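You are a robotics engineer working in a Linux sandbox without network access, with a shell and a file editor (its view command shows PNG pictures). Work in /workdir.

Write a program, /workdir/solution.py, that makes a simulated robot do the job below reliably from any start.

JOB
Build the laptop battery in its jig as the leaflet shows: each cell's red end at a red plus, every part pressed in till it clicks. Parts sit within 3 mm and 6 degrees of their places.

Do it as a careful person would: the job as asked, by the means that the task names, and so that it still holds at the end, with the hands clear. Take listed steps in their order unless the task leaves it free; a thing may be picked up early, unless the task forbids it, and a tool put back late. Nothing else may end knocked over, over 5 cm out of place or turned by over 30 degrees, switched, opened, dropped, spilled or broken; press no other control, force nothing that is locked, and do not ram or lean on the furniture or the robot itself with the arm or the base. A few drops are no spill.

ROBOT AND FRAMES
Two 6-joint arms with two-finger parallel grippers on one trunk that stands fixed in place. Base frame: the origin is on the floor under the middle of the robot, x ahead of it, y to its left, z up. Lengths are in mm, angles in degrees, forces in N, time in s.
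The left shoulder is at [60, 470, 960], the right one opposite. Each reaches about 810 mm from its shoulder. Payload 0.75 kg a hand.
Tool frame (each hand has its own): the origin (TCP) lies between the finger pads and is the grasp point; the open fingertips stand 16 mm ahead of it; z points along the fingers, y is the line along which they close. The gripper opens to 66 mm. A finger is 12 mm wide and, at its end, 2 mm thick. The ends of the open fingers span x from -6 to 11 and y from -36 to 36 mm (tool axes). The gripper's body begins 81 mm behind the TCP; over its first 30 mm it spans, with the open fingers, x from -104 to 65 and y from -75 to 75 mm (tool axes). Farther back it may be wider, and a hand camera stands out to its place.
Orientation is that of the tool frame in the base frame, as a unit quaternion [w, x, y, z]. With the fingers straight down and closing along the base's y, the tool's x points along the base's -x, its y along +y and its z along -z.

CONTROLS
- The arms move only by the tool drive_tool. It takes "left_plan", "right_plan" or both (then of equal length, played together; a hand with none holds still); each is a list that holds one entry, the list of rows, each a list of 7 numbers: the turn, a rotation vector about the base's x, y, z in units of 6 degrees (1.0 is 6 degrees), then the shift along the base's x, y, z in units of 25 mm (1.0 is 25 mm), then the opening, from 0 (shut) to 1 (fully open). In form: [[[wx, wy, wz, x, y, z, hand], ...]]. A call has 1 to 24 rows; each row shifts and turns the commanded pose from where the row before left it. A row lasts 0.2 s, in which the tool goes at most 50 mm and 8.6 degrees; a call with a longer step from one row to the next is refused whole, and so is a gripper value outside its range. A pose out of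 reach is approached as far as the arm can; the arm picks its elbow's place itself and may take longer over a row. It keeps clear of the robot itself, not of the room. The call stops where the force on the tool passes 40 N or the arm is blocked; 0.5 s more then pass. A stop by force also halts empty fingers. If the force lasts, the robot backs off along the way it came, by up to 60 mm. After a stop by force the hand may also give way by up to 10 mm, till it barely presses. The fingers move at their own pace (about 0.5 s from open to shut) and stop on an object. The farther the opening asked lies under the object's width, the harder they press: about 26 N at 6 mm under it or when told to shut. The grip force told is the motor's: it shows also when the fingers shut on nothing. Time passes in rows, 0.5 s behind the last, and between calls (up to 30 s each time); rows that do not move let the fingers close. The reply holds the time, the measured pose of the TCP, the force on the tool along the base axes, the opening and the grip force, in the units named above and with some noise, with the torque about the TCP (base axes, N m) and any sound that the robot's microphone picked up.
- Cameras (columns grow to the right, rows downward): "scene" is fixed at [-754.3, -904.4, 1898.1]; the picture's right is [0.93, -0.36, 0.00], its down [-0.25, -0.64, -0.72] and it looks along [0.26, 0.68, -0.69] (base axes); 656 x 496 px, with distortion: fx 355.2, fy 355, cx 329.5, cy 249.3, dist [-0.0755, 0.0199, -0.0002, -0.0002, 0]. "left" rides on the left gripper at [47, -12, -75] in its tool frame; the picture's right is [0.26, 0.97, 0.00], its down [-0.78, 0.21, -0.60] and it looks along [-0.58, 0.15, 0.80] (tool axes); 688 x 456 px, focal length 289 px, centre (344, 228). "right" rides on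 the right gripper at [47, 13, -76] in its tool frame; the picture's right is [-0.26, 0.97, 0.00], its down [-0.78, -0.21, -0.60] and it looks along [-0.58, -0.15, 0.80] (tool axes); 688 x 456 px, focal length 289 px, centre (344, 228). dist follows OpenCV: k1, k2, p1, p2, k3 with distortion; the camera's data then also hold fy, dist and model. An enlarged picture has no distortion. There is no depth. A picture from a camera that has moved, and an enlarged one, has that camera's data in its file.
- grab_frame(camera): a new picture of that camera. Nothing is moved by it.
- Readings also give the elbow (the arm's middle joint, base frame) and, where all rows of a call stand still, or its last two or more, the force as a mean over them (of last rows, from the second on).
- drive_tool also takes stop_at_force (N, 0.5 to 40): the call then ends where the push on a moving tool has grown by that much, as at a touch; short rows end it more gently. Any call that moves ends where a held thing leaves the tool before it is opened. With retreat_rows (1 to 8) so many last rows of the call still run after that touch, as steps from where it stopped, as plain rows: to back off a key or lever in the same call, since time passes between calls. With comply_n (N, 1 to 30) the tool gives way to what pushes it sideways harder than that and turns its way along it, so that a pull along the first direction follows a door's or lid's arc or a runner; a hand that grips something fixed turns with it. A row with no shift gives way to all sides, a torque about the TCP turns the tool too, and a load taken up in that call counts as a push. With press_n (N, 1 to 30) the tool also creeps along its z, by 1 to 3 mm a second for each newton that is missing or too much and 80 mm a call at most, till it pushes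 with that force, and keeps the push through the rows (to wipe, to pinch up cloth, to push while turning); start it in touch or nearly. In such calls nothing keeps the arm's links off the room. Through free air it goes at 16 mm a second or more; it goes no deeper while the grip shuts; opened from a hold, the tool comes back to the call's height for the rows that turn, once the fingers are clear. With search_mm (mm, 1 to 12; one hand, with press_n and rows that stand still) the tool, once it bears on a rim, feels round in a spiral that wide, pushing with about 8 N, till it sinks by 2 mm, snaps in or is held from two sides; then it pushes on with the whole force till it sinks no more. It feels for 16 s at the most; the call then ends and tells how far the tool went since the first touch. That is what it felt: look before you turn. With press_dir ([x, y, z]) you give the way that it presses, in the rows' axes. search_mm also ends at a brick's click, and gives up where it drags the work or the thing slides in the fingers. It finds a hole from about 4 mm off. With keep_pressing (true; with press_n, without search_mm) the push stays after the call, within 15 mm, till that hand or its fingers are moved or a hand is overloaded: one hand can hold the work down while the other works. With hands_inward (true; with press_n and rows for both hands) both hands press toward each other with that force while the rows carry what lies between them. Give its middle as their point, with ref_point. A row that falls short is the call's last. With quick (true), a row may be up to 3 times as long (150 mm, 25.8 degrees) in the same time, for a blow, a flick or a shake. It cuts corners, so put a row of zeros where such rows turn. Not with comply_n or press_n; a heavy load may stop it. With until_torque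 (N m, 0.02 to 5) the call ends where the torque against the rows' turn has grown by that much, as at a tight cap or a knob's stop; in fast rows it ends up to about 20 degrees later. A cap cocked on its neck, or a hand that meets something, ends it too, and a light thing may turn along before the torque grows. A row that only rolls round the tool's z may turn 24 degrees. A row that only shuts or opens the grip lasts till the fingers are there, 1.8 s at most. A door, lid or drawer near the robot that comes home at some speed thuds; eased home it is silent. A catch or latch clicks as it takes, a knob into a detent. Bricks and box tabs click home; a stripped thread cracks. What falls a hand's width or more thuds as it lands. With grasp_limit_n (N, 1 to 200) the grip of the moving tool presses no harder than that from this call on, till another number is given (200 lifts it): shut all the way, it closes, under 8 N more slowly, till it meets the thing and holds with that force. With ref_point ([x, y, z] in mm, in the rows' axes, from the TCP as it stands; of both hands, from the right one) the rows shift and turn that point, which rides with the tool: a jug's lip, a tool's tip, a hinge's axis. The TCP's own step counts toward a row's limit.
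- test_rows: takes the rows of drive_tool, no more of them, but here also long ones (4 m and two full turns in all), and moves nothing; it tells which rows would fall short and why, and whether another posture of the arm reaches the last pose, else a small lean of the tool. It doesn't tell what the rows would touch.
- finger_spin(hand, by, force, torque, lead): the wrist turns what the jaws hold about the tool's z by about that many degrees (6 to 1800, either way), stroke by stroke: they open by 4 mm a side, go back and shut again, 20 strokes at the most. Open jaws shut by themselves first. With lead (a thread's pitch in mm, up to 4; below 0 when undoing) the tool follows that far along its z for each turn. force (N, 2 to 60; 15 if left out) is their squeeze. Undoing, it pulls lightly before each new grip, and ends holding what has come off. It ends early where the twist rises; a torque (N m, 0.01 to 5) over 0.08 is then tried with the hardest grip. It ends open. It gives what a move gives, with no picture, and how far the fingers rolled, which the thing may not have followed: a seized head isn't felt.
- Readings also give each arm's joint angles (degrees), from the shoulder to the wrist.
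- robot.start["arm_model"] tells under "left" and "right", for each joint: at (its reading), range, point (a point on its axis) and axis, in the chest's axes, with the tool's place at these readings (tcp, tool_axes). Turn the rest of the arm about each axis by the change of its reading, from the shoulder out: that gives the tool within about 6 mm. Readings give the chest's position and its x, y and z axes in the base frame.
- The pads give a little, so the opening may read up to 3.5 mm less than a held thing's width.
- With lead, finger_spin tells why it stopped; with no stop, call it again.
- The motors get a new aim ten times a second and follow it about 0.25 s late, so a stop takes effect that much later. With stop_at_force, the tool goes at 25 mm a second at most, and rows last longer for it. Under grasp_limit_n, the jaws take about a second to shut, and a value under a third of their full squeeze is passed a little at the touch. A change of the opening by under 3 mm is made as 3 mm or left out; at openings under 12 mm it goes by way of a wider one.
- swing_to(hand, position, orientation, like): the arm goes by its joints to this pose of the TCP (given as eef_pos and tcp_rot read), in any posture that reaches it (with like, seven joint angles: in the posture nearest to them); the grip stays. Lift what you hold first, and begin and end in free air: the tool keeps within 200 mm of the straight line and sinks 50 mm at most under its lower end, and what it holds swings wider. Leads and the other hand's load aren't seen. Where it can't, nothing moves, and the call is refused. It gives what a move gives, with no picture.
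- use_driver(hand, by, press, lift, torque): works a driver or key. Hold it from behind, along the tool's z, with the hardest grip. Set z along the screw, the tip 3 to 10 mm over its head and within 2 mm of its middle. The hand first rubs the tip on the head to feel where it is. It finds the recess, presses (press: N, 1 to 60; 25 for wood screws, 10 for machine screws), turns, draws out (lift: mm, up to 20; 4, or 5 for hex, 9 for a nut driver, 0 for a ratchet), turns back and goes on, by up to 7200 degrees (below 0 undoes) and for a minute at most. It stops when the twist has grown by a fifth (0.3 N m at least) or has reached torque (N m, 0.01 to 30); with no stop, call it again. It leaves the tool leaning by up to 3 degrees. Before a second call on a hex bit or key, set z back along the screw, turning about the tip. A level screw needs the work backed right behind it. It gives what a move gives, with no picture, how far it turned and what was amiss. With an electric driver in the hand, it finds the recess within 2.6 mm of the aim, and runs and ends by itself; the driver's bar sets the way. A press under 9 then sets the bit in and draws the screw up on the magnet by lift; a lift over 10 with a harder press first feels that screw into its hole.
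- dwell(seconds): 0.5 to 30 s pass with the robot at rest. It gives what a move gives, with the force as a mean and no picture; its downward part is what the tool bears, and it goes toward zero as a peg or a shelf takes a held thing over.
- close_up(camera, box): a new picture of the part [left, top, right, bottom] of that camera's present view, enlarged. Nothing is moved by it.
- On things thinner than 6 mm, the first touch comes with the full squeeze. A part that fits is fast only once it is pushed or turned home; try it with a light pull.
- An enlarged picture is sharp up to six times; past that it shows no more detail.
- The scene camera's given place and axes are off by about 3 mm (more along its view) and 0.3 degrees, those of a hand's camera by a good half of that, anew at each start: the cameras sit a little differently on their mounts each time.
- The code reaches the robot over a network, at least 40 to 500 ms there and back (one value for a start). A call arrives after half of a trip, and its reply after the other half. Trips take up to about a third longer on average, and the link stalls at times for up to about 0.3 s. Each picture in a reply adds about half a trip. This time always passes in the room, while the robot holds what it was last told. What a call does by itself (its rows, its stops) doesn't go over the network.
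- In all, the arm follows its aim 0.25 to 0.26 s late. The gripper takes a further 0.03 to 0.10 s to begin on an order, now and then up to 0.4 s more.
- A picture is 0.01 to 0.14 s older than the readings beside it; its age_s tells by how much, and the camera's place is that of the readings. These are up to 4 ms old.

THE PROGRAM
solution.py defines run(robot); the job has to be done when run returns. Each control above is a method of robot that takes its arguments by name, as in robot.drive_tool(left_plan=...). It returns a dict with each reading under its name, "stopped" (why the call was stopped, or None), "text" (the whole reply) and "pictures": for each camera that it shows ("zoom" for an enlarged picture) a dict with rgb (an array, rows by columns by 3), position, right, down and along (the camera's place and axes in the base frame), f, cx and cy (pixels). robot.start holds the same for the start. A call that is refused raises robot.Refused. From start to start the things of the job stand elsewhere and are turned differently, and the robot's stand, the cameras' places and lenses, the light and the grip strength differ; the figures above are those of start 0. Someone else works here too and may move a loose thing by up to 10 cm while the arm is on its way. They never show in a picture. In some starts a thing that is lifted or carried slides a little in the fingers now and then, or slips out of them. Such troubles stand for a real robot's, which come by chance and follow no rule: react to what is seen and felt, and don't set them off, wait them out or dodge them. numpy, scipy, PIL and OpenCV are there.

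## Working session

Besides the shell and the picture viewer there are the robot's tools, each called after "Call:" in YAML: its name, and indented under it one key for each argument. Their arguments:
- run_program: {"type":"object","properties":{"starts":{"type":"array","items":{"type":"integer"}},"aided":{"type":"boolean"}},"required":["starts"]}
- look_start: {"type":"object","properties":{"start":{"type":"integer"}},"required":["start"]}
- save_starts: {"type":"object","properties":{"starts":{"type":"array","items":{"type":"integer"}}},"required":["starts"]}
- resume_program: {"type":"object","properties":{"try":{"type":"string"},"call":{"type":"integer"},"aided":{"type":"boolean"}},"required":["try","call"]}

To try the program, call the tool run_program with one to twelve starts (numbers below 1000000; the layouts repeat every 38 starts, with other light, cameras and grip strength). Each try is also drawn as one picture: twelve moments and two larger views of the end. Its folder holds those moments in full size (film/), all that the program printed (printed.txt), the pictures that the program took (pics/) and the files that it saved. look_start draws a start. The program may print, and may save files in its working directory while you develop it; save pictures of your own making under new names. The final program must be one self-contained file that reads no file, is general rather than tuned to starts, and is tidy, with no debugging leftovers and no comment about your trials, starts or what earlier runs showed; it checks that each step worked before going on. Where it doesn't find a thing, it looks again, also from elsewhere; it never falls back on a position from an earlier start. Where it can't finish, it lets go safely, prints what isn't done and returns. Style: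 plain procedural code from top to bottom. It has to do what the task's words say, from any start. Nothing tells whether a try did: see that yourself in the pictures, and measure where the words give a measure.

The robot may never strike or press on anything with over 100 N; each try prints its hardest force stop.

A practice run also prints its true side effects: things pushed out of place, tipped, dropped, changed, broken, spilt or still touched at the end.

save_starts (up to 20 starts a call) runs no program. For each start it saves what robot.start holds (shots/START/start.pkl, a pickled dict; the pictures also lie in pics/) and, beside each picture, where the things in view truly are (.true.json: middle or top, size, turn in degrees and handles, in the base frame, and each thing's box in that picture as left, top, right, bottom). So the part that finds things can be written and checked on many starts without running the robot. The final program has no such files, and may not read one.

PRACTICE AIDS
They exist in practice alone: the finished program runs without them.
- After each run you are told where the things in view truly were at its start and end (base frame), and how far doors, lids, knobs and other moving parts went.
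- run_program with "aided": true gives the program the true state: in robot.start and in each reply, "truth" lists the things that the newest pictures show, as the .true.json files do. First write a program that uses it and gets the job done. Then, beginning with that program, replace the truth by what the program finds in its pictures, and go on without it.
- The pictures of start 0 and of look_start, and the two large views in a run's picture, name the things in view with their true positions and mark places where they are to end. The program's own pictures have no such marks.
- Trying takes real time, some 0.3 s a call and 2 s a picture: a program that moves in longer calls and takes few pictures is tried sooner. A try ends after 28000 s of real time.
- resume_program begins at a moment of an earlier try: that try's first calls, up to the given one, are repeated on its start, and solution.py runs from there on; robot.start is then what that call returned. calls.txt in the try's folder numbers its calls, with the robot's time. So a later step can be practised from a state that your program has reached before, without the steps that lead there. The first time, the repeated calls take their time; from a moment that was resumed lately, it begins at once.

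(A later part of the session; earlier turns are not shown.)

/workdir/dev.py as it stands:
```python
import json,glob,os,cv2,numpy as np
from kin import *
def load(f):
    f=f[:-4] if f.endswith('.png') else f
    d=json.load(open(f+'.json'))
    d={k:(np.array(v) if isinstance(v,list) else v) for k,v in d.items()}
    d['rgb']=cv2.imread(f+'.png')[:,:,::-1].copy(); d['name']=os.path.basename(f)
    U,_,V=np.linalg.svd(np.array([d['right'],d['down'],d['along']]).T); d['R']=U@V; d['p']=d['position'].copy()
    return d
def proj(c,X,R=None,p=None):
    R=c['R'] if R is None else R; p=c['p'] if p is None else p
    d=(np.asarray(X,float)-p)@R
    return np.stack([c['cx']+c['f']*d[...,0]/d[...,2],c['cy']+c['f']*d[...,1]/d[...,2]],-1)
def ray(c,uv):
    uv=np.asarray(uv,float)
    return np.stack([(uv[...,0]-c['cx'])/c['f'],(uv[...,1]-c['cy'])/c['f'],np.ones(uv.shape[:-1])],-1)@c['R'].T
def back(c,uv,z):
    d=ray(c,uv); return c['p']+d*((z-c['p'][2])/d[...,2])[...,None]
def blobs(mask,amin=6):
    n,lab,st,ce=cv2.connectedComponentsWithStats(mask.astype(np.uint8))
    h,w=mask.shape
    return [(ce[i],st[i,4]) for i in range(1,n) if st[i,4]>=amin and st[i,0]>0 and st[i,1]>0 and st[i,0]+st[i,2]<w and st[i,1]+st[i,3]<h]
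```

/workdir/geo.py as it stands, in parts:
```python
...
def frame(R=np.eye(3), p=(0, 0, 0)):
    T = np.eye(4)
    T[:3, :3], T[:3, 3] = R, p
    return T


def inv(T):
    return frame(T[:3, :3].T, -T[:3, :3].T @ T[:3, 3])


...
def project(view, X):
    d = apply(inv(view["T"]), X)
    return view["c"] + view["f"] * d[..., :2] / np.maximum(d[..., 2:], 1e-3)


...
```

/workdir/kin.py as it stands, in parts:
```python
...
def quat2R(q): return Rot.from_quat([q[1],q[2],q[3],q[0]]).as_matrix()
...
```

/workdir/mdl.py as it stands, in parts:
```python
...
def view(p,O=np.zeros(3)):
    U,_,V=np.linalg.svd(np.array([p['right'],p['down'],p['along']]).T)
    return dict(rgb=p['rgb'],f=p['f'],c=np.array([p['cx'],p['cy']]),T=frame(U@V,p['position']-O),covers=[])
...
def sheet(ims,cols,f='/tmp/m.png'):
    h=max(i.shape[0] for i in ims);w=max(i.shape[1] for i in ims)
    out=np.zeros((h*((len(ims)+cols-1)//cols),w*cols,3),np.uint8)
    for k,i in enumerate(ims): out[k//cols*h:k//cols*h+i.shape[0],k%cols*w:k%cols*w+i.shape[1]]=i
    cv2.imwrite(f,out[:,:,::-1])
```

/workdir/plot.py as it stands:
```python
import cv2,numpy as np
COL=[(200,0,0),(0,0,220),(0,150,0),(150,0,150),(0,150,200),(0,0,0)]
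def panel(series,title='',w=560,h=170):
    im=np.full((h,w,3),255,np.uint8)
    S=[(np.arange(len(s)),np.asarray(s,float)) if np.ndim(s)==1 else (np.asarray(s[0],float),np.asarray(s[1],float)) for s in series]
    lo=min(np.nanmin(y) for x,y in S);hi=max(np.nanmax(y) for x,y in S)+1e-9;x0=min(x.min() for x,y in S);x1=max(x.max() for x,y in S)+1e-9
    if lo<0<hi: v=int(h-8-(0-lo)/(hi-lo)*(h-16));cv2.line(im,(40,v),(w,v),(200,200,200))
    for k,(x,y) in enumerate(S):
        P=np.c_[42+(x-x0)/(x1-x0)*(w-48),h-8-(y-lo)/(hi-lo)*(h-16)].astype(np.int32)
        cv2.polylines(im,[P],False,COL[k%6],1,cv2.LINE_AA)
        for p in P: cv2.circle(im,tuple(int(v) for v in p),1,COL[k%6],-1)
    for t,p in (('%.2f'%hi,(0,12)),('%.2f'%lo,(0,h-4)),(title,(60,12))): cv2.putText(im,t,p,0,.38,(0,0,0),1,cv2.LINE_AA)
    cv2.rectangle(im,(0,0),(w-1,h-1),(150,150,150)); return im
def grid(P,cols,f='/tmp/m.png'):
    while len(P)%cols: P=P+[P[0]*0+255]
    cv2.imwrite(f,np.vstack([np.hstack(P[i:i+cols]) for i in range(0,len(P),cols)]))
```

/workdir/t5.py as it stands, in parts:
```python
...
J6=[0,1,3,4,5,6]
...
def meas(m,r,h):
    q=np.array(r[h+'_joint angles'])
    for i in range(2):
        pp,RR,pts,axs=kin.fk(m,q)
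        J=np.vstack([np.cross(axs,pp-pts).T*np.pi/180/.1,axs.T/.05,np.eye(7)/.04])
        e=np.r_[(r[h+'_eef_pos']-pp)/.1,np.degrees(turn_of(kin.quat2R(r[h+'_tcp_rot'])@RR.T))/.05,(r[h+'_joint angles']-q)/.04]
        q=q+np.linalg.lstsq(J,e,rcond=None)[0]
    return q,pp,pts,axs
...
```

```bash
cd /workdir && cat > t12.py <<'EOF'
exec(open('t5.py').read().split('data={}')[0])
np.set_printoptions(suppress=True,linewidth=220,precision=2,floatmode='fixed')
m,log=pickle.load(open('runs/010_start7/log.pkl','rb')); h='right'
c=np.zeros(6)
for tag,rows,r in log:
    c+=np.sum(rows,0)
    if tag in('out','back'): continue
    print(tag[:6].ljust(6),c[[1,3,5]],np.array(r.get(h+'_mean force',r[h+'_contact_force'])).round(1).tolist(),r[h+'_eef_pos'],meas(m,r,h)[0][J6],r['stopped'] or '', r['time_s'] if tag in('touch','press','search','rest') else '')
EOF
python t12.py; grep -v "^left\|^right\|^chest" runs/010_start7/printed.txt
```

```text
z      [0.00 0.00 0.00] [1.8, 0.6, 2.8] [498.9, -231.7, 854.6] [28.54 35.90 76.39 -0.12 68.39 28.79]  
micro3 [0.00 0.20 0.00] [2.2, 0.5, 2.8] [498.9, -231.7, 854.6] [28.54 35.90 76.39 -0.12 68.39 28.79]  
micro3 [0.00 0.40 0.00] [2.2, 0.5, 2.4] [498.9, -231.7, 854.6] [28.54 35.90 76.39 -0.12 68.39 28.79]  
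micro3 [0.00 0.60 0.00] [1.9, 0.7, 2.6] [498.9, -231.7, 854.6] [28.54 35.90 76.39 -0.12 68.39 28.79]  
micro3 [0.00 0.80 0.00] [-1.9, -1.8, 2.1] [498.7, -231.9, 854.2] [28.53 35.93 76.42 -0.11 68.41 28.78]  
micro3 [0.00 1.00 0.00] [-1.4, -1.5, 2.2] [498.7, -231.9, 854.2] [28.53 35.93 76.42 -0.11 68.41 28.78]  
micro3 [0.00 1.20 0.00] [-1.7, -1.5, 2.4] [498.7, -231.9, 854.2] [28.53 35.93 76.42 -0.11 68.41 28.78]  
micro3 [0.00 1.40 0.00] [-1.7, -1.2, 2.1] [498.7, -231.9, 854.2] [28.53 35.93 76.42 -0.11 68.41 28.78]  
micro3 [0.00 1.60 0.00] [-4.0, -2.6, 1.7] [498.6, -232.0, 853.0] [28.52 36.08 76.40 -0.09 68.40 28.78]  
micro3 [0.00 1.80 0.00] [-5.7, -3.6, 1.2] [498.1, -232.2, 852.1] [28.53 36.16 76.42 -0.10 68.48 28.78]  
micro3 [0.00 2.00 0.00] [-7.4, -4.2, 1.0] [497.9, -232.3, 852.0] [28.53 36.19 76.42 -0.09 68.52 28.78]  
micro3 [0.00 2.20 0.00] [-7.6, -4.4, 0.9] [497.9, -232.3, 852.0] [28.53 36.19 76.42 -0.09 68.52 28.78]  
micro3 [0.00 2.40 0.00] [-7.7, -4.5, 0.6] [497.9, -232.3, 852.0] [28.53 36.19 76.42 -0.09 68.52 28.78]  
micro3 [0.00 2.60 0.00] [-7.4, -4.4, 0.9] [497.9, -232.3, 852.0] [28.53 36.19 76.42 -0.09 68.52 28.78]  
micro3 [0.00 2.80 0.00] [-9.2, -4.9, 0.8] [497.6, -232.5, 851.4] [28.53 36.27 76.40 -0.10 68.62 28.78]  
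micro3 [0.00 3.00 0.00] [-9.5, -5.0, 0.5] [497.9, -232.3, 851.4] [28.53 36.31 76.32 -0.10 68.62 28.78]  
micro3 [0.00 3.20 0.00] [-9.7, -5.1, 0.2] [497.9, -232.3, 851.5] [28.53 36.30 76.32 -0.10 68.63 28.78]  
micro3 [0.00 3.40 0.00] [-9.8, -5.4, 0.5] [497.9, -232.3, 851.5] [28.53 36.30 76.32 -0.10 68.63 28.78]  
micro3 [0.00 3.60 0.00] [-9.5, -5.5, 0.5] [497.9, -232.3, 851.5] [28.53 36.30 76.32 -0.10 68.63 28.78]  
micro3 [0.00 3.80 0.00] [-9.7, -5.1, 1.0] [497.9, -232.3, 851.5] [28.53 36.30 76.32 -0.10 68.63 28.78]  
micro3 [0.00 4.00 0.00] [-9.8, -5.1, 0.2] [498.1, -232.1, 851.4] [28.54 36.38 76.19 -0.10 68.71 28.78]  
micro3 [0.00 3.80 0.00] [-9.3, -5.4, 0.3] [498.1, -232.1, 851.4] [28.54 36.38 76.19 -0.10 68.71 28.78]  
micro3 [0.00 3.60 0.00] [-10.0, -5.4, -0.0] [498.1, -232.1, 851.4] [28.54 36.38 76.19 -0.10 68.71 28.78]  
micro3 [0.00 3.40 0.00] [-9.8, -4.9, 0.6] [498.1, -232.1, 851.4] [28.54 36.38 76.19 -0.10 68.71 28.78]  
micro3 [0.00 3.20 0.00] [-7.6, -4.2, 0.6] [498.1, -232.1, 851.4] [28.54 36.38 76.19 -0.10 68.71 28.78]  
micro3 [0.00 3.00 0.00] [-7.3, -4.0, 0.5] [498.1, -232.1, 851.4] [28.54 36.38 76.19 -0.10 68.71 28.78]  
micro3 [0.00 2.80 0.00] [-6.4, -3.6, 1.3] [498.2, -232.0, 851.4] [28.54 36.39 76.18 -0.10 68.70 28.79]  
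micro3 [0.00 2.60 0.00] [-6.8, -3.5, 1.5] [498.2, -232.0, 851.4] [28.54 36.39 76.18 -0.10 68.70 28.79]  
micro3 [0.00 2.40 0.00] [-6.8, -3.4, 1.7] [498.2, -232.0, 851.4] [28.54 36.39 76.18 -0.10 68.70 28.79]  
micro3 [0.00 2.20 0.00] [-4.3, -2.5, 0.8] [498.2, -232.0, 851.4] [28.54 36.39 76.18 -0.10 68.70 28.79]  
micro3 [0.00 2.00 0.00] [-4.2, -2.0, 0.6] [498.3, -232.0, 851.4] [28.54 36.39 76.17 -0.10 68.69 28.78]  
micro3 [0.00 1.80 0.00] [-3.8, -2.3, 1.1] [498.5, -231.9, 851.4] [28.53 36.38 76.19 -0.08 68.59 28.78]  
micro3 [0.00 1.60 0.00] [-3.7, -2.3, 1.4] [498.5, -231.9, 851.4] [28.53 36.38 76.19 -0.08 68.59 28.78]  
micro3 [0.00 1.40 0.00] [-0.4, -0.4, 0.7] [498.8, -231.6, 851.5] [28.55 36.37 76.18 -0.10 68.49 28.79]  
micro3 [0.00 1.20 0.00] [-1.4, -1.1, 0.9] [498.8, -231.6, 851.5] [28.55 36.37 76.18 -0.10 68.49 28.79]  
micro3 [0.00 1.00 0.00] [2.4, 0.8, 1.0] [498.8, -231.6, 851.5] [28.55 36.37 76.18 -0.10 68.49 28.79]  
micro3 [0.00 0.80 0.00] [2.7, 1.0, 1.1] [498.8, -231.6, 851.5] [28.55 36.37 76.18 -0.10 68.49 28.79]  
micro3 [0.00 0.60 0.00] [3.0, 1.1, 1.3] [498.8, -231.6, 851.5] [28.55 36.37 76.18 -0.10 68.49 28.79]  
micro3 [0.00 0.40 0.00] [3.0, 1.2, 1.7] [499.1, -231.5, 851.5] [28.54 36.38 76.17 -0.10 68.41 28.79]  
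micro3 [0.00 0.20 0.00] [3.3, 1.0, 1.8] [499.1, -231.5, 851.5] [28.54 36.38 76.17 -0.10 68.41 28.79]  
micro3 [ 0.00 -0.00  0.00] [3.0, 1.4, 1.6] [499.1, -231.5, 851.5] [28.54 36.38 76.17 -0.10 68.41 28.79]  
micro1 [ 0.05 -0.00  0.00] [4.1, 2.0, 1.3] [498.7, -231.9, 850.6] [28.53 36.40 76.32 -0.10 68.31 28.78]  
micro1 [ 0.10 -0.00  0.00] [3.0, 1.4, 0.7] [497.4, -232.1, 850.0] [28.53 36.38 76.49  0.03 68.42 28.80]  
micro1 [ 0.15 -0.00  0.00] [-0.6, -0.2, 0.5] [497.4, -232.1, 850.0] [28.53 36.38 76.49  0.03 68.42 28.80]  
micro1 [ 0.20 -0.00  0.00] [2.5, 1.5, 0.6] [497.4, -232.1, 850.0] [28.53 36.38 76.49  0.03 68.42 28.80]  
micro1 [ 0.25 -0.00  0.00] [2.5, 1.2, 0.9] [497.4, -232.1, 850.0] [28.53 36.38 76.49  0.03 68.42 28.80]  
micro1 [ 0.30 -0.00  0.00] [2.4, 1.5, 0.9] [497.4, -232.1, 850.0] [28.53 36.38 76.49  0.03 68.42 28.80]  
micro1 [ 0.35 -0.00  0.00] [-3.7, -1.6, 0.1] [495.9, -232.2, 849.9] [28.53 36.39 76.50  0.22 68.79 28.40]  
micro1 [ 0.40 -0.00  0.00] [-5.0, -2.5, 0.5] [495.9, -232.2, 849.9] [28.53 36.39 76.50  0.22 68.79 28.40]  
micro1 [ 0.45 -0.00  0.00] [-4.9, -2.5, 0.3] [495.9, -232.2, 849.9] [28.53 36.39 76.50  0.22 68.79 28.40]  
micro1 [ 0.50 -0.00  0.00] [-4.7, -2.6, 0.2] [495.9, -232.2, 849.9] [28.53 36.39 76.50  0.22 68.79 28.40]  
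micro1 [ 0.55 -0.00  0.00] [-3.6, -1.8, -0.2] [495.9, -232.2, 849.9] [28.53 36.39 76.50  0.22 68.79 28.40]  
micro1 [ 0.60 -0.00  0.00] [-9.1, -4.8, -0.1] [494.7, -232.6, 850.0] [28.53 36.40 76.47  0.29 69.21 28.39]  
micro1 [ 0.65 -0.00  0.00] [-8.9, -4.4, 0.1] [494.8, -232.6, 850.0] [28.53 36.40 76.46  0.29 69.20 28.39]  
micro1 [ 0.70 -0.00  0.00] [-9.0, -5.1, -0.1] [494.8, -232.6, 850.0] [28.53 36.40 76.46  0.29 69.20 28.39]  
micro1 [ 0.75 -0.00  0.00] [-8.9, -4.8, -0.2] [494.8, -232.6, 850.0] [28.53 36.40 76.46  0.29 69.20 28.39]  
micro1 [ 0.80 -0.00  0.00] [-8.8, -4.4, 0.0] [494.8, -232.6, 850.0] [28.53 36.40 76.46  0.29 69.20 28.39]  
micro1 [ 0.85 -0.00  0.00] [-9.0, -4.5, 0.5] [494.8, -232.6, 850.0] [28.53 36.40 76.46  0.29 69.20 28.39]  
micro1 [ 0.90 -0.00  0.00] [-9.5, -5.4, 0.4] [494.8, -232.3, 851.1] [28.54 36.52 76.01  0.33 69.77 28.43]  
micro1 [ 0.95 -0.00  0.00] [-9.6, -4.8, 0.5] [494.8, -232.3, 851.1] [28.54 36.52 76.01  0.33 69.77 28.43]  
micro1 [ 1.00 -0.00  0.00] [-9.7, -4.8, 0.9] [494.8, -232.3, 851.1] [28.54 36.52 76.01  0.33 69.77 28.43]  
micro1 [ 0.95 -0.00  0.00] [-10.0, -5.2, 0.7] [494.8, -232.3, 851.1] [28.54 36.52 76.01  0.33 69.77 28.43]  
micro1 [ 0.90 -0.00  0.00] [-9.7, -4.8, 0.2] [494.8, -232.3, 851.1] [28.54 36.52 76.01  0.33 69.77 28.43]  
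micro1 [ 0.85 -0.00  0.00] [-9.6, -4.7, 0.6] [494.8, -232.3, 851.1] [28.54 36.52 76.01  0.33 69.77 28.43]  
micro1 [ 0.80 -0.00  0.00] [-9.8, -5.0, 0.6] [494.8, -232.3, 851.1] [28.54 36.52 76.01  0.33 69.77 28.43]  
micro1 [ 0.75 -0.00  0.00] [-10.0, -4.9, 0.6] [494.8, -232.3, 851.1] [28.54 36.52 76.01  0.33 69.77 28.43]  
micro1 [ 0.70 -0.00  0.00] [-4.4, -2.1, 1.0] [496.2, -231.7, 851.1] [28.51 36.55 75.97  0.36 69.40 28.42]  
micro1 [ 0.65 -0.00  0.00] [-4.0, -2.1, 0.8] [496.2, -231.7, 851.1] [28.51 36.55 75.97  0.36 69.40 28.42]  
micro1 [ 0.60 -0.00  0.00] [0.7, 0.9, 1.4] [496.5, -231.4, 851.1] [28.54 36.53 76.00  0.33 69.22 28.43]  
micro1 [ 0.55 -0.00  0.00] [1.0, 0.6, 1.0] [496.5, -231.4, 851.1] [28.53 36.54 75.99  0.34 69.25 28.43]  
micro1 [ 0.50 -0.00  0.00] [0.8, 1.1, 1.4] [496.5, -231.4, 851.1] [28.53 36.54 75.99  0.34 69.25 28.43]  
micro1 [ 0.45 -0.00  0.00] [1.0, 0.8, 1.5] [496.5, -231.4, 851.1] [28.53 36.54 75.99  0.34 69.25 28.43]  
micro1 [ 0.40 -0.00  0.00] [2.4, 0.9, 1.7] [497.4, -231.4, 851.1] [28.52 36.55 75.95  0.24 69.04 28.40]  
micro1 [ 0.35 -0.00  0.00] [2.1, 1.1, 1.1] [497.4, -231.4, 851.1] [28.52 36.55 75.95  0.24 69.04 28.40]  
micro1 [ 0.30 -0.00  0.00] [2.0, 1.1, 1.1] [497.3, -231.4, 851.1] [28.53 36.55 75.96  0.24 69.04 28.40]  
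micro1 [ 0.25 -0.00  0.00] [2.1, 1.2, 1.4] [497.3, -231.4, 851.1] [28.53 36.55 75.96  0.24 69.04 28.40]  
micro1 [ 0.20 -0.00  0.00] [2.2, 1.1, 1.3] [497.3, -231.4, 851.1] [28.53 36.55 75.96  0.24 69.04 28.40]  
micro1 [ 0.15 -0.00  0.00] [2.1, 0.9, 1.1] [497.3, -231.4, 851.1] [28.53 36.55 75.96  0.24 69.04 28.40]  
micro1 [ 0.10 -0.00  0.00] [4.0, 2.3, 0.5] [497.2, -231.6, 849.6] [28.55 36.57 76.22  0.13 68.70 28.42]  
micro1 [ 0.05 -0.00  0.00] [3.2, 1.8, 0.8] [497.2, -231.6, 849.6] [28.55 36.57 76.22  0.13 68.70 28.42]  
micro1 [-0.00 -0.00  0.00] [3.7, 1.2, 0.7] [497.2, -231.6, 849.6] [28.55 36.57 76.22  0.13 68.70 28.42]  
home   [0.00 0.00 0.00] [10.5, 6.4, -2.7] [495.0, -231.6, 842.3] [28.70 37.26 76.50  0.07 68.41 28.61]  
home   [0.00 0.00 0.00] [10.8, 6.7, -2.8] [496.2, -228.9, 841.5] [28.89 37.80 75.67  0.11 68.78 28.85]  
home   [0.00 0.00 0.00] [10.7, 6.5, -3.1] [496.3, -230.8, 841.6] [28.80 37.59 76.04 -0.18 68.52 29.02]  
home   [0.00 0.00 0.00] [10.4, 6.7, -2.7] [494.2, -229.1, 843.4] [29.02 37.31 76.18  0.01 68.79 29.03]  
home   [0.00 0.00 0.00] [10.5, 6.6, -2.7] [496.5, -231.2, 841.4] [28.65 37.63 76.00  0.10 68.58 28.59]  
home   [0.00 0.00 0.00] [10.3, 6.7, -2.7] [493.8, -231.9, 842.3] [28.81 37.06 76.87 -0.13 68.31 28.91]  
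home   [0.00 0.00 0.00] [10.6, 6.7, -3.0] [494.3, -230.8, 842.4] [28.86 37.24 76.51 -0.02 68.51 28.91]  
home   [0.00 0.00 0.00] [10.6, 6.4, -2.7] [493.9, -230.4, 841.3] [28.93 37.32 76.58 -0.07 68.38 28.91]  
home   [0.00 0.00 0.00] [10.5, 6.6, -2.6] [495.0, -230.8, 842.3] [28.73 37.38 76.28  0.19 68.62 28.82]  
home   [0.00 0.00 0.00] [10.6, 6.6, -2.5] [495.4, -229.1, 843.0] [29.07 37.50 75.91 -0.29 68.79 29.11]  
home   [0.00 0.00 0.00] [10.4, 6.5, -2.9] [494.9, -229.7, 843.9] [28.96 37.29 76.10 -0.10 68.81 28.82]  
home   [0.00 0.00 0.00] [9.7, 5.9, -2.9] [495.6, -230.7, 842.1] [28.74 37.50 76.11  0.10 68.65 28.58]  
home   [0.00 0.00 0.00] [10.2, 6.7, -3.1] [494.1, -230.2, 841.8] [28.89 37.31 76.51  0.08 68.41 28.80]  
home   [0.00 0.00 0.00] [10.6, 6.6, -2.4] [494.8, -231.1, 841.7] [28.78 37.31 76.53  0.01 68.32 28.82]  
down   [  0.00   0.00 -60.00] [0.1, 0.4, 2.6] [496.9, -230.3, 794.9] [28.77 41.17 79.29 -0.04 60.31 28.82]  
touch  [   0.00    0.00 -140.00] [-1.6, -1.1, 1.1] [495.8, -231.0, 763.4] [28.73 44.47 79.89  0.04 56.59 28.79] stopped in row 9 (right hand): the force on the tool changed by as much as was asked; the commanded pose now lies on the row's line, as far along as the tool got 211.4
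rest   [   0.00    0.00 -140.00] [1.2, 1.3, 0.2] [495.8, -231.0, 763.5] [28.70 44.46 79.90  0.11 56.60 28.70]  212.9
up     [   0.00    0.00 -136.00] [2.7, 1.9, -2.6] [493.2, -232.8, 763.4] [28.71 44.45 79.92 -0.03 57.47 28.69]  
up     [   0.00    0.00 -132.00] [1.9, 1.4, -3.8] [491.7, -233.5, 763.6] [28.71 44.44 79.91  0.00 57.98 28.73]  
up     [   0.00    0.00 -128.00] [3.7, 2.6, -4.8] [491.3, -234.0, 765.5] [28.68 44.22 79.93  0.01 58.30 28.72]  
up     [   0.00    0.00 -124.00] [5.0, 3.0, -4.7] [491.4, -233.6, 769.9] [28.71 43.73 79.90  0.02 58.78 28.73]  
up     [   0.00    0.00 -120.00] [3.5, 2.0, -4.7] [490.9, -233.9, 773.8] [28.71 43.28 79.93  0.02 59.29 28.73]  
up     [   0.00    0.00 -116.00] [3.9, 2.3, -5.0] [491.2, -233.9, 777.8] [28.70 42.82 79.91  0.01 59.69 28.72]  
up     [   0.00    0.00 -112.00] [0.1, 0.0, -4.9] [489.9, -234.5, 780.6] [28.71 42.51 79.90  0.01 60.40 28.73]  
up     [   0.00    0.00 -108.00] [1.7, 0.6, -5.0] [490.1, -234.2, 784.3] [28.72 42.09 79.89  0.03 60.69 28.73]  
press  [   0.00    0.00 -108.00] [0.0, 0.0, 2.1] [496.5, -230.9, 763.2] [28.72 44.42 80.03 -0.02 56.20 28.69]  229.1
rest   [   0.00    0.00 -108.00] [-1.8, -1.2, 9.9] [496.6, -230.8, 763.2] [28.72 44.42 80.01 -0.02 56.19 28.70]  230.6
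press  [   0.00    0.00 -108.00] [-11.1, -6.4, 25.7] [496.9, -230.9, 762.8] [28.72 44.48 80.00 -0.10 56.09 28.71]  233.5
rest   [   0.00    0.00 -108.00] [-11.7, -6.3, 26.6] [497.0, -230.9, 762.8] [28.72 44.48 79.99 -0.10 56.08 28.71]  234.9
up     [   0.00    0.00 -104.00] [-10.9, -5.8, 22.8] [497.0, -230.8, 762.9] [28.73 44.47 79.99 -0.10 56.09 28.71]  
up     [   0.00    0.00 -100.00] [-8.2, -4.0, 18.0] [496.9, -230.8, 763.0] [28.73 44.44 80.02 -0.10 56.09 28.72]  
up     [  0.00   0.00 -96.00] [-5.1, -2.5, 13.6] [496.9, -230.8, 763.1] [28.73 44.43 80.02 -0.10 56.09 28.72]  
up     [  0.00   0.00 -92.00] [-2.2, -0.8, 8.0] [496.8, -230.8, 763.3] [28.73 44.42 80.00 -0.09 56.17 28.72]  
up     [  0.00   0.00 -88.00] [0.6, 0.8, 3.1] [496.7, -230.8, 763.4] [28.73 44.41 80.00 -0.08 56.20 28.71]  
up     [  0.00   0.00 -84.00] [2.8, 1.4, -1.3] [494.5, -232.1, 763.7] [28.72 44.39 79.98 -0.07 57.00 28.71]  
up     [  0.00   0.00 -80.00] [5.5, 3.4, -3.3] [492.9, -232.9, 763.8] [28.73 44.36 80.03 -0.08 57.43 28.71]  
up     [  0.00   0.00 -76.00] [8.4, 4.8, -5.0] [492.2, -233.3, 765.1] [28.73 44.23 79.99 -0.06 57.90 28.71]  
up     [  0.00   0.00 -72.00] [8.3, 4.5, -4.6] [492.3, -233.4, 769.5] [28.70 43.73 79.98 -0.01 58.39 28.68]  
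up     [  0.00   0.00 -68.00] [8.3, 4.7, -4.4] [491.9, -233.4, 773.6] [28.73 43.27 79.98 -0.03 58.91 28.70]  
search [  0.00   0.00 -68.00] [-0.9, -0.2, 10.0] [496.2, -231.5, 763.1] [28.63 44.01 80.88  0.10 55.21 28.30]  270.3
rest   [  0.00   0.00 -68.00] [-4.1, -2.8, 12.7] [496.2, -231.5, 763.1] [28.63 44.01 80.88  0.10 55.21 28.30]  271.8
up     [  0.00   0.00 -64.00] [-5.8, -4.0, 7.9] [496.2, -231.5, 763.2] [28.64 44.09 80.68  0.10 55.49 28.30]  
up     [  0.00   0.00 -60.00] [-2.1, -1.7, 4.4] [496.1, -231.5, 763.3] [28.66 44.11 80.62  0.06 55.60 28.38]  
up     [  0.00   0.00 -56.00] [-3.0, -2.3, 1.4] [493.1, -233.2, 763.5] [28.65 44.10 80.61  0.07 56.61 28.38]  
up     [  0.00   0.00 -52.00] [1.1, 0.0, -0.9] [491.8, -233.8, 763.6] [28.66 44.09 80.62  0.09 57.01 28.37]  
up     [  0.00   0.00 -48.00] [4.9, 1.7, -3.3] [490.6, -234.5, 763.6] [28.66 44.09 80.62  0.08 57.41 28.38]  
up     [  0.00   0.00 -44.00] [5.7, 2.3, -5.0] [489.3, -235.0, 764.7] [28.67 43.98 80.62  0.09 57.92 28.42]  
up     [  0.00   0.00 -40.00] [5.0, 2.1, -4.9] [489.0, -235.1, 768.5] [28.67 43.52 80.64  0.10 58.40 28.42]  
up     [  0.00   0.00 -36.00] [2.5, 1.0, -4.9] [488.4, -235.3, 772.5] [28.69 43.08 80.63  0.09 59.01 28.43]  
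up     [  0.00   0.00 -32.00] [2.4, 0.4, -5.0] [488.4, -235.7, 775.8] [28.65 42.70 80.63  0.09 59.43 28.42]  
up     [  0.00   0.00 -28.00] [0.1, 0.0, -5.1] [487.9, -235.9, 778.6] [28.65 42.38 80.62  0.11 59.90 28.41]  
dn     [  0.00   0.00 -32.00] [2.0, 0.6, -3.3] [488.9, -234.9, 778.8] [28.70 42.37 80.59  0.08 59.59 28.39]  
dn     [  0.00   0.00 -36.00] [1.9, 0.1, -1.7] [490.5, -234.3, 778.6] [28.68 42.39 80.58  0.09 59.10 28.38]  
dn     [  0.00   0.00 -40.00] [-2.4, -2.2, 1.0] [491.7, -233.5, 778.5] [28.69 42.38 80.62  0.09 58.61 28.39]  
dn     [  0.00   0.00 -44.00] [-2.2, -2.1, 2.4] [493.6, -232.8, 777.5] [28.66 42.50 80.59  0.07 57.99 28.38]  
dn     [  0.00   0.00 -48.00] [-3.7, -2.5, 2.6] [493.4, -232.7, 774.1] [28.68 42.89 80.58  0.09 57.69 28.38]  
dn     [  0.00   0.00 -52.00] [-1.6, -1.2, 2.7] [494.1, -232.6, 771.2] [28.66 43.22 80.59  0.05 57.18 28.38]  
dn     [  0.00   0.00 -56.00] [-0.0, -0.4, 2.8] [494.4, -232.3, 768.1] [28.66 43.58 80.59  0.08 56.71 28.38]  
dn     [  0.00   0.00 -60.00] [0.2, -0.1, 2.9] [494.6, -232.3, 763.5] [28.66 44.06 80.68  0.06 56.02 28.38]  
dn     [  0.00   0.00 -64.00] [-1.0, -1.3, 8.3] [494.7, -232.3, 763.4] [28.66 44.08 80.67  0.06 56.01 28.38]  
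dn     [  0.00   0.00 -68.00] [-4.3, -3.0, 14.2] [494.8, -232.4, 763.2] [28.65 44.10 80.67  0.04 55.97 28.38]  
dn     [  0.00   0.00 -72.00] [-7.3, -5.2, 18.9] [494.9, -232.3, 763.1] [28.65 44.10 80.69  0.04 55.90 28.38]  
dn     [  0.00   0.00 -76.00] [-11.2, -7.0, 24.4] [495.1, -232.3, 763.0] [28.66 44.12 80.67 -0.02 55.89 28.40]  
dn     [  0.00   0.00 -80.00] [-10.6, -6.9, 28.5] [495.1, -232.2, 762.9] [28.67 44.14 80.68 -0.03 55.81 28.40]  
dn     [  0.00   0.00 -84.00] [-14.7, -8.9, 33.8] [495.3, -232.2, 762.7] [28.65 44.17 80.66 -0.02 55.78 28.39]  
dn     [  0.00   0.00 -88.00] [-0.5, -0.9, 1.1] [495.5, -232.3, 763.6] [28.65 44.06 80.68 -0.08 55.82 28.41] stopped in row 2 (right hand): the force on the tool passed its limit at 41 N (the readings are from after the stop); the commanded pose is now the measured one 
dn     [  0.00   0.00 -92.00] [-2.2, -1.4, 3.2] [496.4, -232.0, 763.6] [28.64 44.05 80.69 -0.10 55.52 28.41]  
up     [  0.00   0.00 -88.00] [-0.1, -0.4, 1.1] [496.4, -232.0, 763.6] [28.64 44.05 80.69 -0.10 55.52 28.41]  
up     [  0.00   0.00 -84.00] [2.0, 0.7, -2.0] [494.8, -233.2, 763.6] [28.62 44.05 80.69 -0.13 56.09 28.36]  
up     [  0.00   0.00 -80.00] [4.8, 2.1, -3.9] [493.1, -234.0, 763.6] [28.62 44.04 80.71 -0.10 56.61 28.36]  
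up     [  0.00   0.00 -76.00] [4.8, 2.5, -5.0] [492.3, -234.3, 766.1] [28.65 43.77 80.67 -0.14 57.18 28.38]  
up     [  0.00   0.00 -72.00] [5.1, 2.4, -5.2] [492.3, -234.1, 769.2] [28.66 43.41 80.68 -0.13 57.49 28.38]  
up     [  0.00   0.00 -68.00] [3.4, 1.8, -5.3] [491.8, -234.6, 773.4] [28.64 42.92 80.72 -0.13 58.05 28.37]  
up     [  0.00   0.00 -64.00] [2.0, 0.8, -4.8] [491.1, -235.0, 776.9] [28.64 42.52 80.70 -0.12 58.71 28.41]  
up     [  0.00   0.00 -60.00] [1.2, 0.4, -5.0] [491.0, -234.9, 780.5] [28.66 42.12 80.66 -0.11 59.17 28.42]  
up     [  0.00   0.00 -56.00] [0.0, -0.4, -5.0] [491.2, -235.0, 784.2] [28.63 41.77 80.53 -0.11 59.69 28.41]  
up     [  0.00   0.00 -52.00] [-0.2, -0.2, -4.8] [491.4, -234.8, 787.9] [28.65 41.46 80.31 -0.13 60.25 28.42]  
up     [  0.00   0.00 -48.00] [0.8, 0.2, -4.8] [492.0, -234.3, 792.3] [28.67 41.07 80.07 -0.13 60.80 28.38]  
up     [  0.00   0.00 -44.00] [0.3, 0.2, -5.0] [492.0, -234.5, 795.7] [28.65 40.73 79.98 -0.12 61.29 28.37]  
up     [  0.00   0.00 -40.00] [0.7, 0.1, -5.0] [491.7, -234.4, 800.2] [28.67 40.23 79.93 -0.13 61.80 28.38]  
up     [  0.00   0.00 -36.00] [0.4, -0.5, -5.1] [491.4, -234.7, 803.8] [28.67 39.85 79.88 -0.15 62.32 28.38]  
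up     [  0.00   0.00 -32.00] [0.0, -0.3, -5.0] [491.9, -234.4, 807.1] [28.66 39.61 79.61 -0.12 62.81 28.37]  
up     [  0.00   0.00 -28.00] [0.1, -0.5, -5.1] [492.2, -234.2, 811.6] [28.67 39.20 79.40 -0.13 63.38 28.38]  
58.436055421829224
103.50460886955261
time_s: 211.4
stopped in row 9 (right hand): the force on the tool changed by as much as was asked; the commanded pose now lies on the row's line, as far along as the tool got
time_s: 229.1
time_s: 233.5
time_s: 270.3
the right tool went since the first touch: [0.2, 0.0, 0.0]
235.68797707557678
```

```bash
cd /workdir
cat ba1.py | head -70; python - <<'EOF'
import pickle
from mdl import *
ims=[]
for run in ('007_start7','007_start14'):
    O,am,log=pickle.load(open(f'/workdir/runs/{run}/log.pkl','rb'))
    print([(t,h,r[h+'_width']) for t,h,r,p in log if t!='cal'])
    ims+=[p['rgb'] for t,h,r,p in log if t!='cal']
sheet([(255*(i/255.)**.6).astype(np.uint8) for i in ims[:9]],3)
print({k:v for k,v in log[0][3].items() if k!='rgb'})
EOF
```

```text
import sys,pickle
from geo import *
import dev
O=np.array([368,22,748.])
P0=dict(L=117,W=28.1,H=11,zf=3,Yi=104.5,xa=-15.8,xb=6.2,P=71,yp=-21.7,ym=22.3,zp=19,Xj=37.3,Yj=127,Xk=10.2,Yj2=118.5,Xj2=29.5,zj=8,Yl=96,Xp=45.6,Yp=19.2,zq=10.2,g=2.6,
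 a=5.6,b=1.5,ma=5,mb=1.5,x1=-25.6,x2=-5.9,x3=-3.7,x4=16.1,x5=18.5,x6=25.6,c=1.0,ch=1.5,cm=.7,cmh=1.2,ys0=61,ys1=65,zs=10,rp=3,rt=1.4,zc=16.5,Xq=43,Yq=16.5,Xq0=30.5,cq=1,gy=35.5,cj=1,zw=11)
def jig(P):
    p=type('o',(),P); S=[box((-400,400),(-400,400),(-8,0),False),box((-p.W,p.W),(-p.L,p.L),(-1,p.zf),False)]
    for i in (-1,0,1):
        for x in (p.xa,p.xb):
            a,b=p.a,p.b
            S.append(decal(np.array([(a,b),(b,b),(b,a),(-b,a),(-b,b),(-a,b),(-a,-b),(-b,-b),(-b,-a),(b,-a),(b,-b),(a,-b)])+(x,i*p.P+p.yp),2,p.zf))
            S.append(decal(np.array(rectangle((-p.mb,p.mb),(-p.ma,p.ma)))+(x,i*p.P+p.ym),2,p.zf))
    for y0,y1 in ((-p.Yi,-p.gy-p.g),(-p.gy+p.g,p.gy-p.g),(p.gy+p.g,p.Yi)):
        S.append(prism([(-p.W,-1),(p.x1,-1),(p.x1,p.H-p.ch),(p.x1-p.c,p.H),(-p.W,p.H)],1,y0,y1))
        for a,b in ((p.x2,p.x3),(p.x4,p.x5)):
            S.append(prism([(a,-1),(b,-1),(b,p.zw-p.cmh),(b-p.cm,p.zw),(a+p.cm,p.zw),(a,p.zw-p.cmh)],1,y0,y1))
    S.append(prism([(p.W,-1),(p.x6,-1),(p.x6,p.H-p.ch),(p.x6+p.c,p.H),(p.W,p.H)],1,-p.Yi,p.Yi))
    S.append(prism([(p.Xp,-1),(p.Xq,-1),(p.Xq,p.zq-p.ch),(p.Xq+p.cq,p.zq),(p.Xp,p.zq)],1,-p.Yq,p.Yq))
    S.append(box((p.W,p.Xq0),(-p.Yq,p.Yq),(-1,p.zq-1)))
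    for s in (-1,1):
        S.append(box((-p.W,p.W),(s*p.Yi,s*p.L),(-1,p.H)))
        S.append(box((p.x5,p.x6),(s*p.ys0,s*p.ys1),(-1,p.zs)))
        S.append(prism([(s*p.Yp,-1),(s*p.Yq,-1),(s*p.Yq,p.zq-p.ch),(s*(p.Yq+p.cq),p.zq),(s*p.Yp,p.zq)],0,p.W,p.Xp))
        y=s*(p.L+p.Yi)/2
        S.append(prism(circle(p.rp,20,(0,y)),2,p.H-1,p.zc))
        S.append(loft(np.c_[circle(p.rp,20,(0,y)),np.full(20,p.zc)],np.c_[circle(p.rt,20,(0,y)),np.full(20,p.zp)]))
        for t in (-1,1):
            S.append(prism([(s*p.Yj,-1),(s*p.Yj,p.zj),(s*p.Yj2,p.zj),(s*(p.Yj2-p.cj),p.zj-2),(s*(p.Yj2-p.cj),-1)],0,t*p.Xk,t*p.Xj))
            S.append(prism([(t*p.Xj,-1),(t*p.Xj,p.zj),(t*p.Xj2,p.zj),(t*(p.Xj2-p.cj),p.zj-2),(t*(p.Xj2-p.cj),-1)],1,s*p.Yl,s*(p.Yj2-p.cj)))
    return S
def mkview(f,O=O):
    c=dev.load(f); return dict(rgb=c['rgb'],f=c['f'],c=np.array([c['cx'],c['cy']]),T=frame(c['R'],c['p']-O),name=c['name'])
def overlay(v,S,covers=(),step=2.5,scale=1,col=(255,255,0)):
    im=cv2.resize(v['rgb'],None,fx=scale,fy=scale,interpolation=cv2.INTER_CUBIC)
    X=edge_points(S,v,covers,step)[0]
    for u in (project(v,X)+.5)*scale-.5: im[int(round(u[1])),int(round(u[0]))]=col
    return im
def bundle(model,P,views,free,scheds,fixcam=False,prior=1.0):
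    Pinit=dict(P)
    for reach,sig in scheds:
        S=model(P); E=np.vstack([s['edges'] for s in S])
        dE=[]
        for k in free:
            Q=dict(P);Q[k]+=.01; dE.append((np.vstack([s['edges'] for s in model(Q)])-E)[:,:2]/.01)
        dE=np.array(dE).reshape(len(free),len(E),2,3); n=len(free)+6*len(views); A=np.zeros((n,n)); b=np.zeros(n); tot=[]
        for i,v in enumerate(views):
            X,al,wh,pa=edge_points(S,v,v.get('covers',()),4)
            if not len(X): continue
            uv,nr=edge_normals(v,X,al); off,st=edge_candidates(v,uv,nr,reach,6)
            w=st*np.exp(-off**2/2/sig**2); w=w/(w.sum(1,keepdims=True)+.1)
            r=(w*off).sum(1); w=w.sum(1); tot.append(w.mean())
            G=np.stack([((project(v,X+.01*e)-uv)*nr).sum(1)/.01 for e in np.eye(3)],1)
            J=np.zeros((len(X),n))
            J[:,:len(free)]=((dE[:,wh,0]*(1-pa)[:,None]+dE[:,wh,1]*pa[:,None])*G).sum(2).T
            if not fixcam:
                k=len(free)+6*i; J[:,k:k+3]=np.cross(X,G); J[:,k+3:k+6]=G
            A+=(J.T*w)@J; b+=J.T@r
        A+=np.diag(np.r_[np.full(len(free),20*prior),np.tile([1e3]*3+[.1]*3,len(views))])
        b[:len(free)]+=[2*prior*(Pinit[k]-P[k]) for k in free]
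        d=np.linalg.solve(A,b)
        for k,x in zip(free,d): P[k]+=x
        for v,x in zip(views,d[len(free):].reshape(-1,6)): v['T']=inv(frame(turn(x[:3]),x[3:]))@v['T']
    return P,np.round(tot,2)
if __name__=='__main__':
    C=pickle.load(open('cams0.pkl','rb')); V=[]
    for n,(R,p) in C.items():
        v=mkview('runs/006_start7/pics/'+n); v['T']=frame(R,p); V.append(v)
    P=dict(P0)
    P,t=bundle(jig,P,V,[],[(10,4)]*4+[(6,2.5)]*4)
[('finger', 'right', 65.9), ('finger', 'right', 50.0), ('finger', 'right', 33.1), ('finger', 'right', 16.9), ('finger', 'right', 0.0), ('finger', 'left', 65.9), ('finger', 'left', 50.0), ('finger', 'left', 33.1), ('finger', 'left', 16.9), ('finger', 'left', 0.0)]
[('finger', 'right', 65.9), ('finger', 'right', 49.9), ('finger', 'right', 33.0), ('finger', 'right', 17.0), ('finger', 'right', 0.0), ('finger', 'left', 65.9), ('finger', 'left', 49.9), ('finger', 'left', 33.0), ('finger', 'left', 17.0), ('finger', 'left', 0.0)]
{'position': array([298.7,  80.8, 949. ]), 'right': array([0.7188, 0.6696, 0.1868]), 'down': array([ 0.4565, -0.6573,  0.5997]), 'along': array([ 0.5243, -0.3458, -0.7781]), 'f': 288.8, 'cx': 344.0, 'cy': 228.0, 'age_s': 0.097}
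```

View /tmp/m.png

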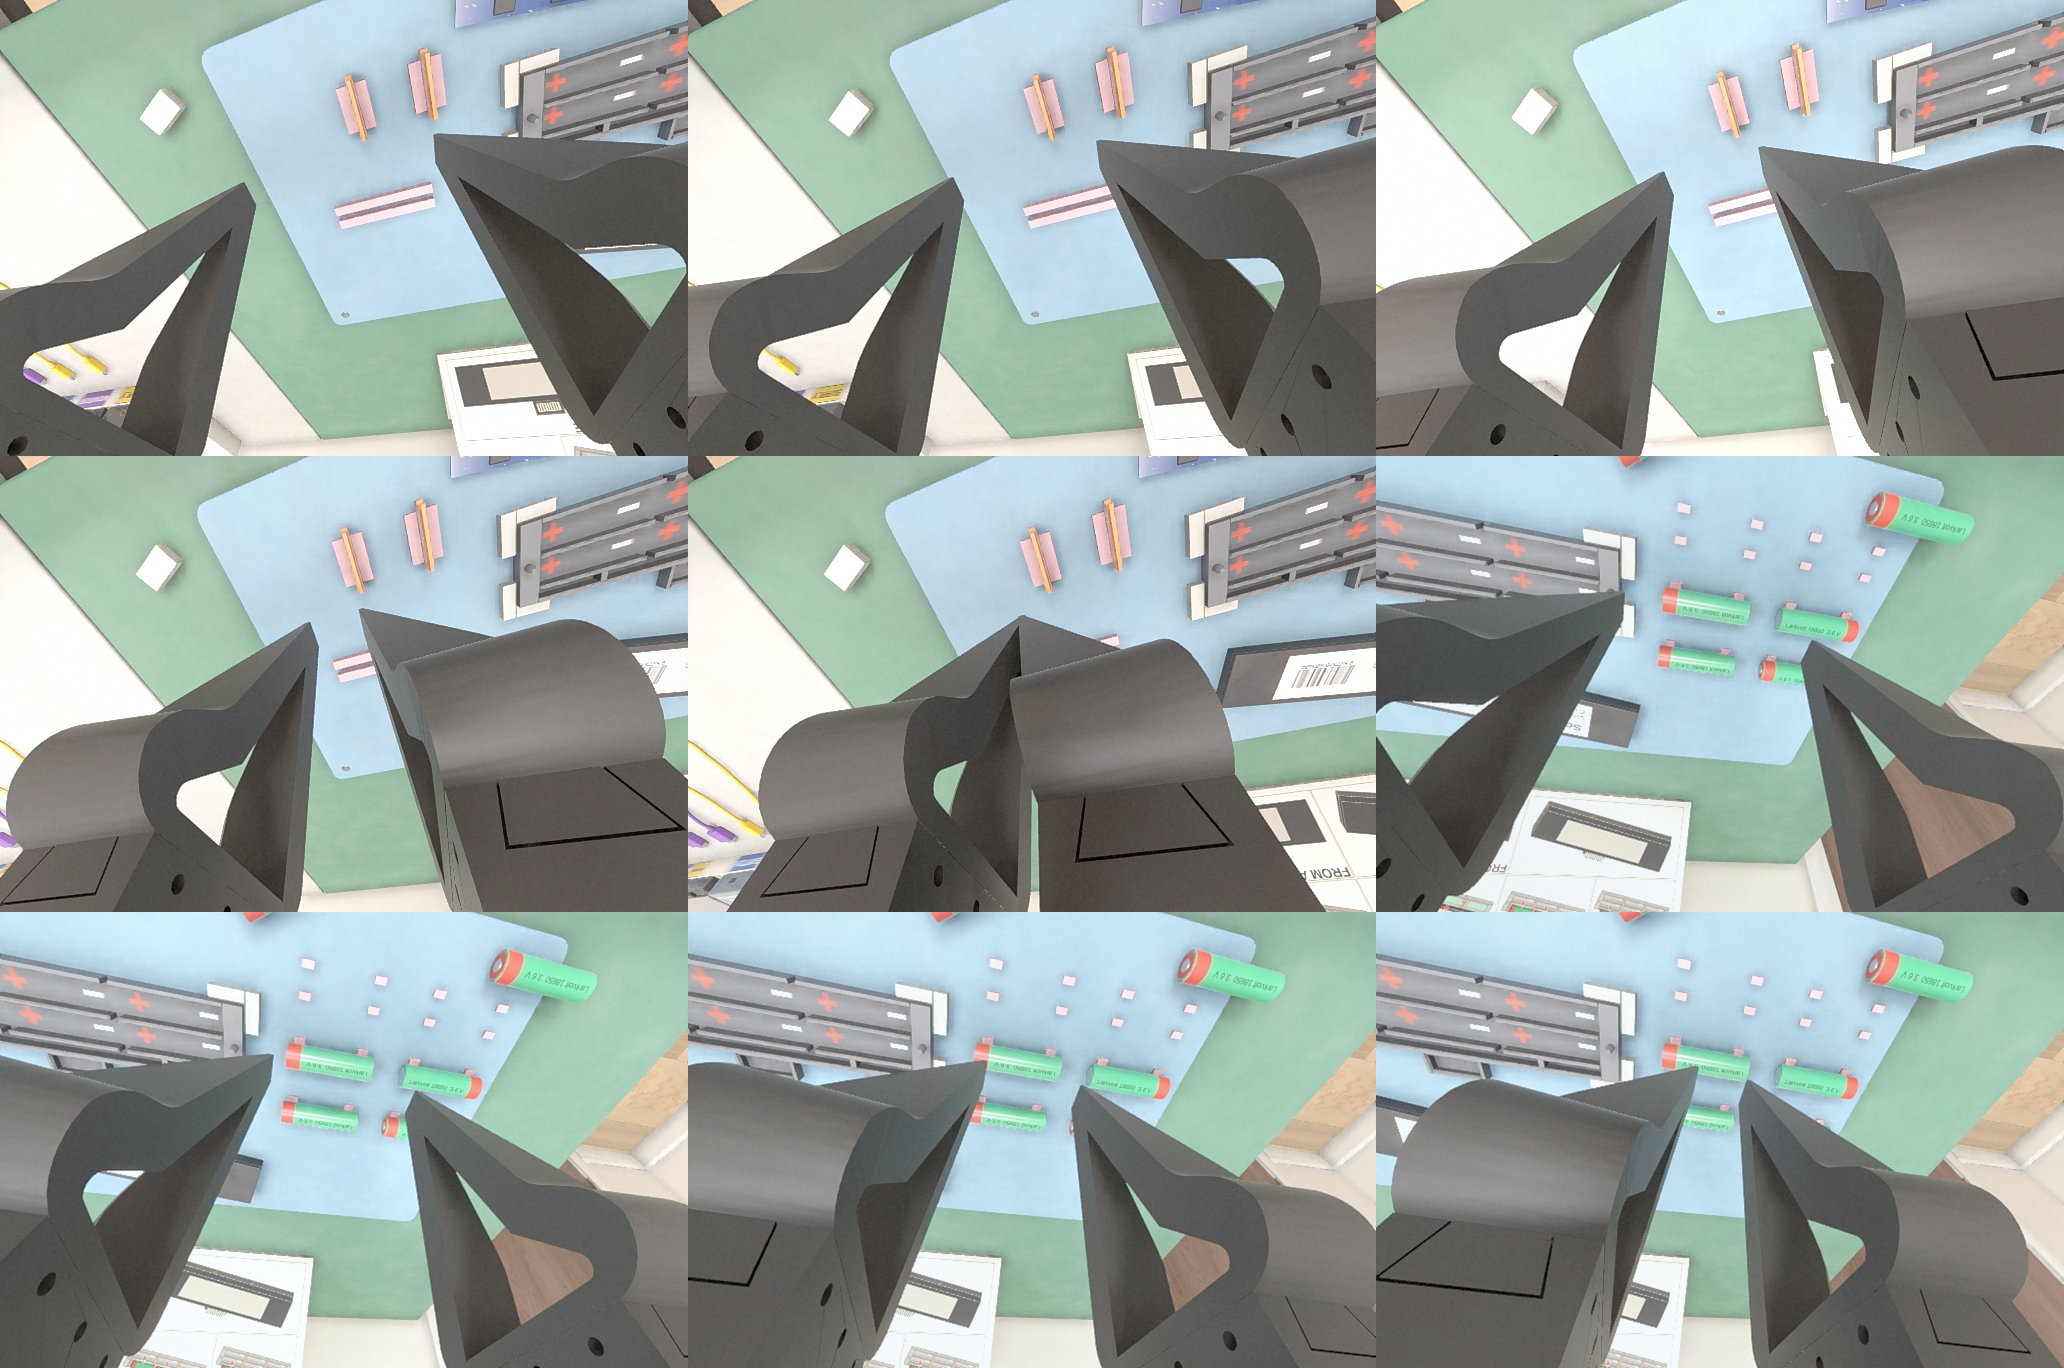

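```bash
cd /workdir && cat > fing.py <<'EOF'
from mdl import *
import pickle,kin
from scipy.optimize import least_squares
np.set_printoptions(suppress=True,linewidth=200,precision=2)
V=[]
for k,run in enumerate(('007_start7','007_start14')):
    O,am,log=pickle.load(open(f'runs/{run}/log.pkl','rb'))
    for hi,hand in enumerate(('right','left')):
        Ts=[inv(frame(kin.quat2R(r[h+'_tcp_rot']),r[h+'_eef_pos']))@view(p)['T'] for t,h,r,p in log if h==hand]
        T=frame(Rotation.from_matrix([t[:3,:3] for t in Ts]).mean().as_matrix(),np.mean([t[:3,3] for t in Ts],0))
        for t,h,r,p in log:
            if t=='finger' and h==hand:
                v=view(p); v['T']=T.copy(); v['w']=r[h+'_width']; v['cam']=2*k+hi; V.append(v)
if __name__=='__main__':
  def tri(obs):
    def res(X): return np.concatenate([project(V[i],np.array([X[0],s*(V[i]['w']/2+X[1]),X[2]]))-np.array(uv)+[688*(i%3),456*(i//3)] for i,s,uv in obs])
    s=least_squares(res,[0,0,0.]); return s.x,np.abs(s.fun).max().round(1)
  print('tip front',tri([(0,-1,(245,183)),(0,1,(436,134)),(1,-1,(955,178)),(1,1,(1098,141)),(2,-1,(1664,172)),(2,1,(1759,147)),(3,-1,(309,622)),(3,1,(360,609))]))
  print('tip back',tri([(0,-1,(255,206)),(0,1,(436,163)),(1,-1,(963,200)),(1,1,(1101,167)),(2,-1,(1673,195)),(3,-1,(318,646))]))
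  print('apex',tri([(0,-1,(232,228)),(0,1,(459,178)),(1,-1,(943,222)),(1,1,(1118,184)),(2,-1,(1654,216)),(3,-1,(301,665))]))
  print('notch',tri([(0,-1,(115,277)),(0,1,(558,180)),(1,-1,(838,270)),(1,1,(1198,189)),(2,-1,(1563,263)),(3,-1,(224,712)),(4,-1,(950,705))]))
  print('hump base in',tri([(1,-1,(730,385)),(1,1,(1320,305)),(2,-1,(1478,378)),(2,1,(1905,320)),(3,-1,(162,825)),(4,-1,(922,812)),(4,1,(1040,800))]))
  print('hump base out',tri([(3,-1,(22,850)),(3,1,(662,755)),(4,-1,(775,840)),(4,1,(1234,775))]))
  print('hole back',tri([(0,1,(597,413)),(1,1,(1231,418)),(1,-1,(893,455)),(2,-1,(1621,449)),(3,-1,(283,900))]))
EOF
python fing.py
```

```text
tip front (array([11.97, -0.38, 12.51]), np.float64(3.0))
tip back (array([ 4.08, -1.09,  9.7 ]), np.float64(2.7))
apex (array([ 6.82,  1.08, -6.4 ]), np.float64(6.1))
notch (array([ 20.36,   7.42, -37.58]), np.float64(14.2))
hump base in (array([ 22.77,   6.49, -60.25]), np.float64(4.3))
hump base out (array([ 23.58,  24.16, -61.09]), np.float64(3.5))
hole back (array([ -8.64,   4.62, -58.17]), np.float64(3.9))
```

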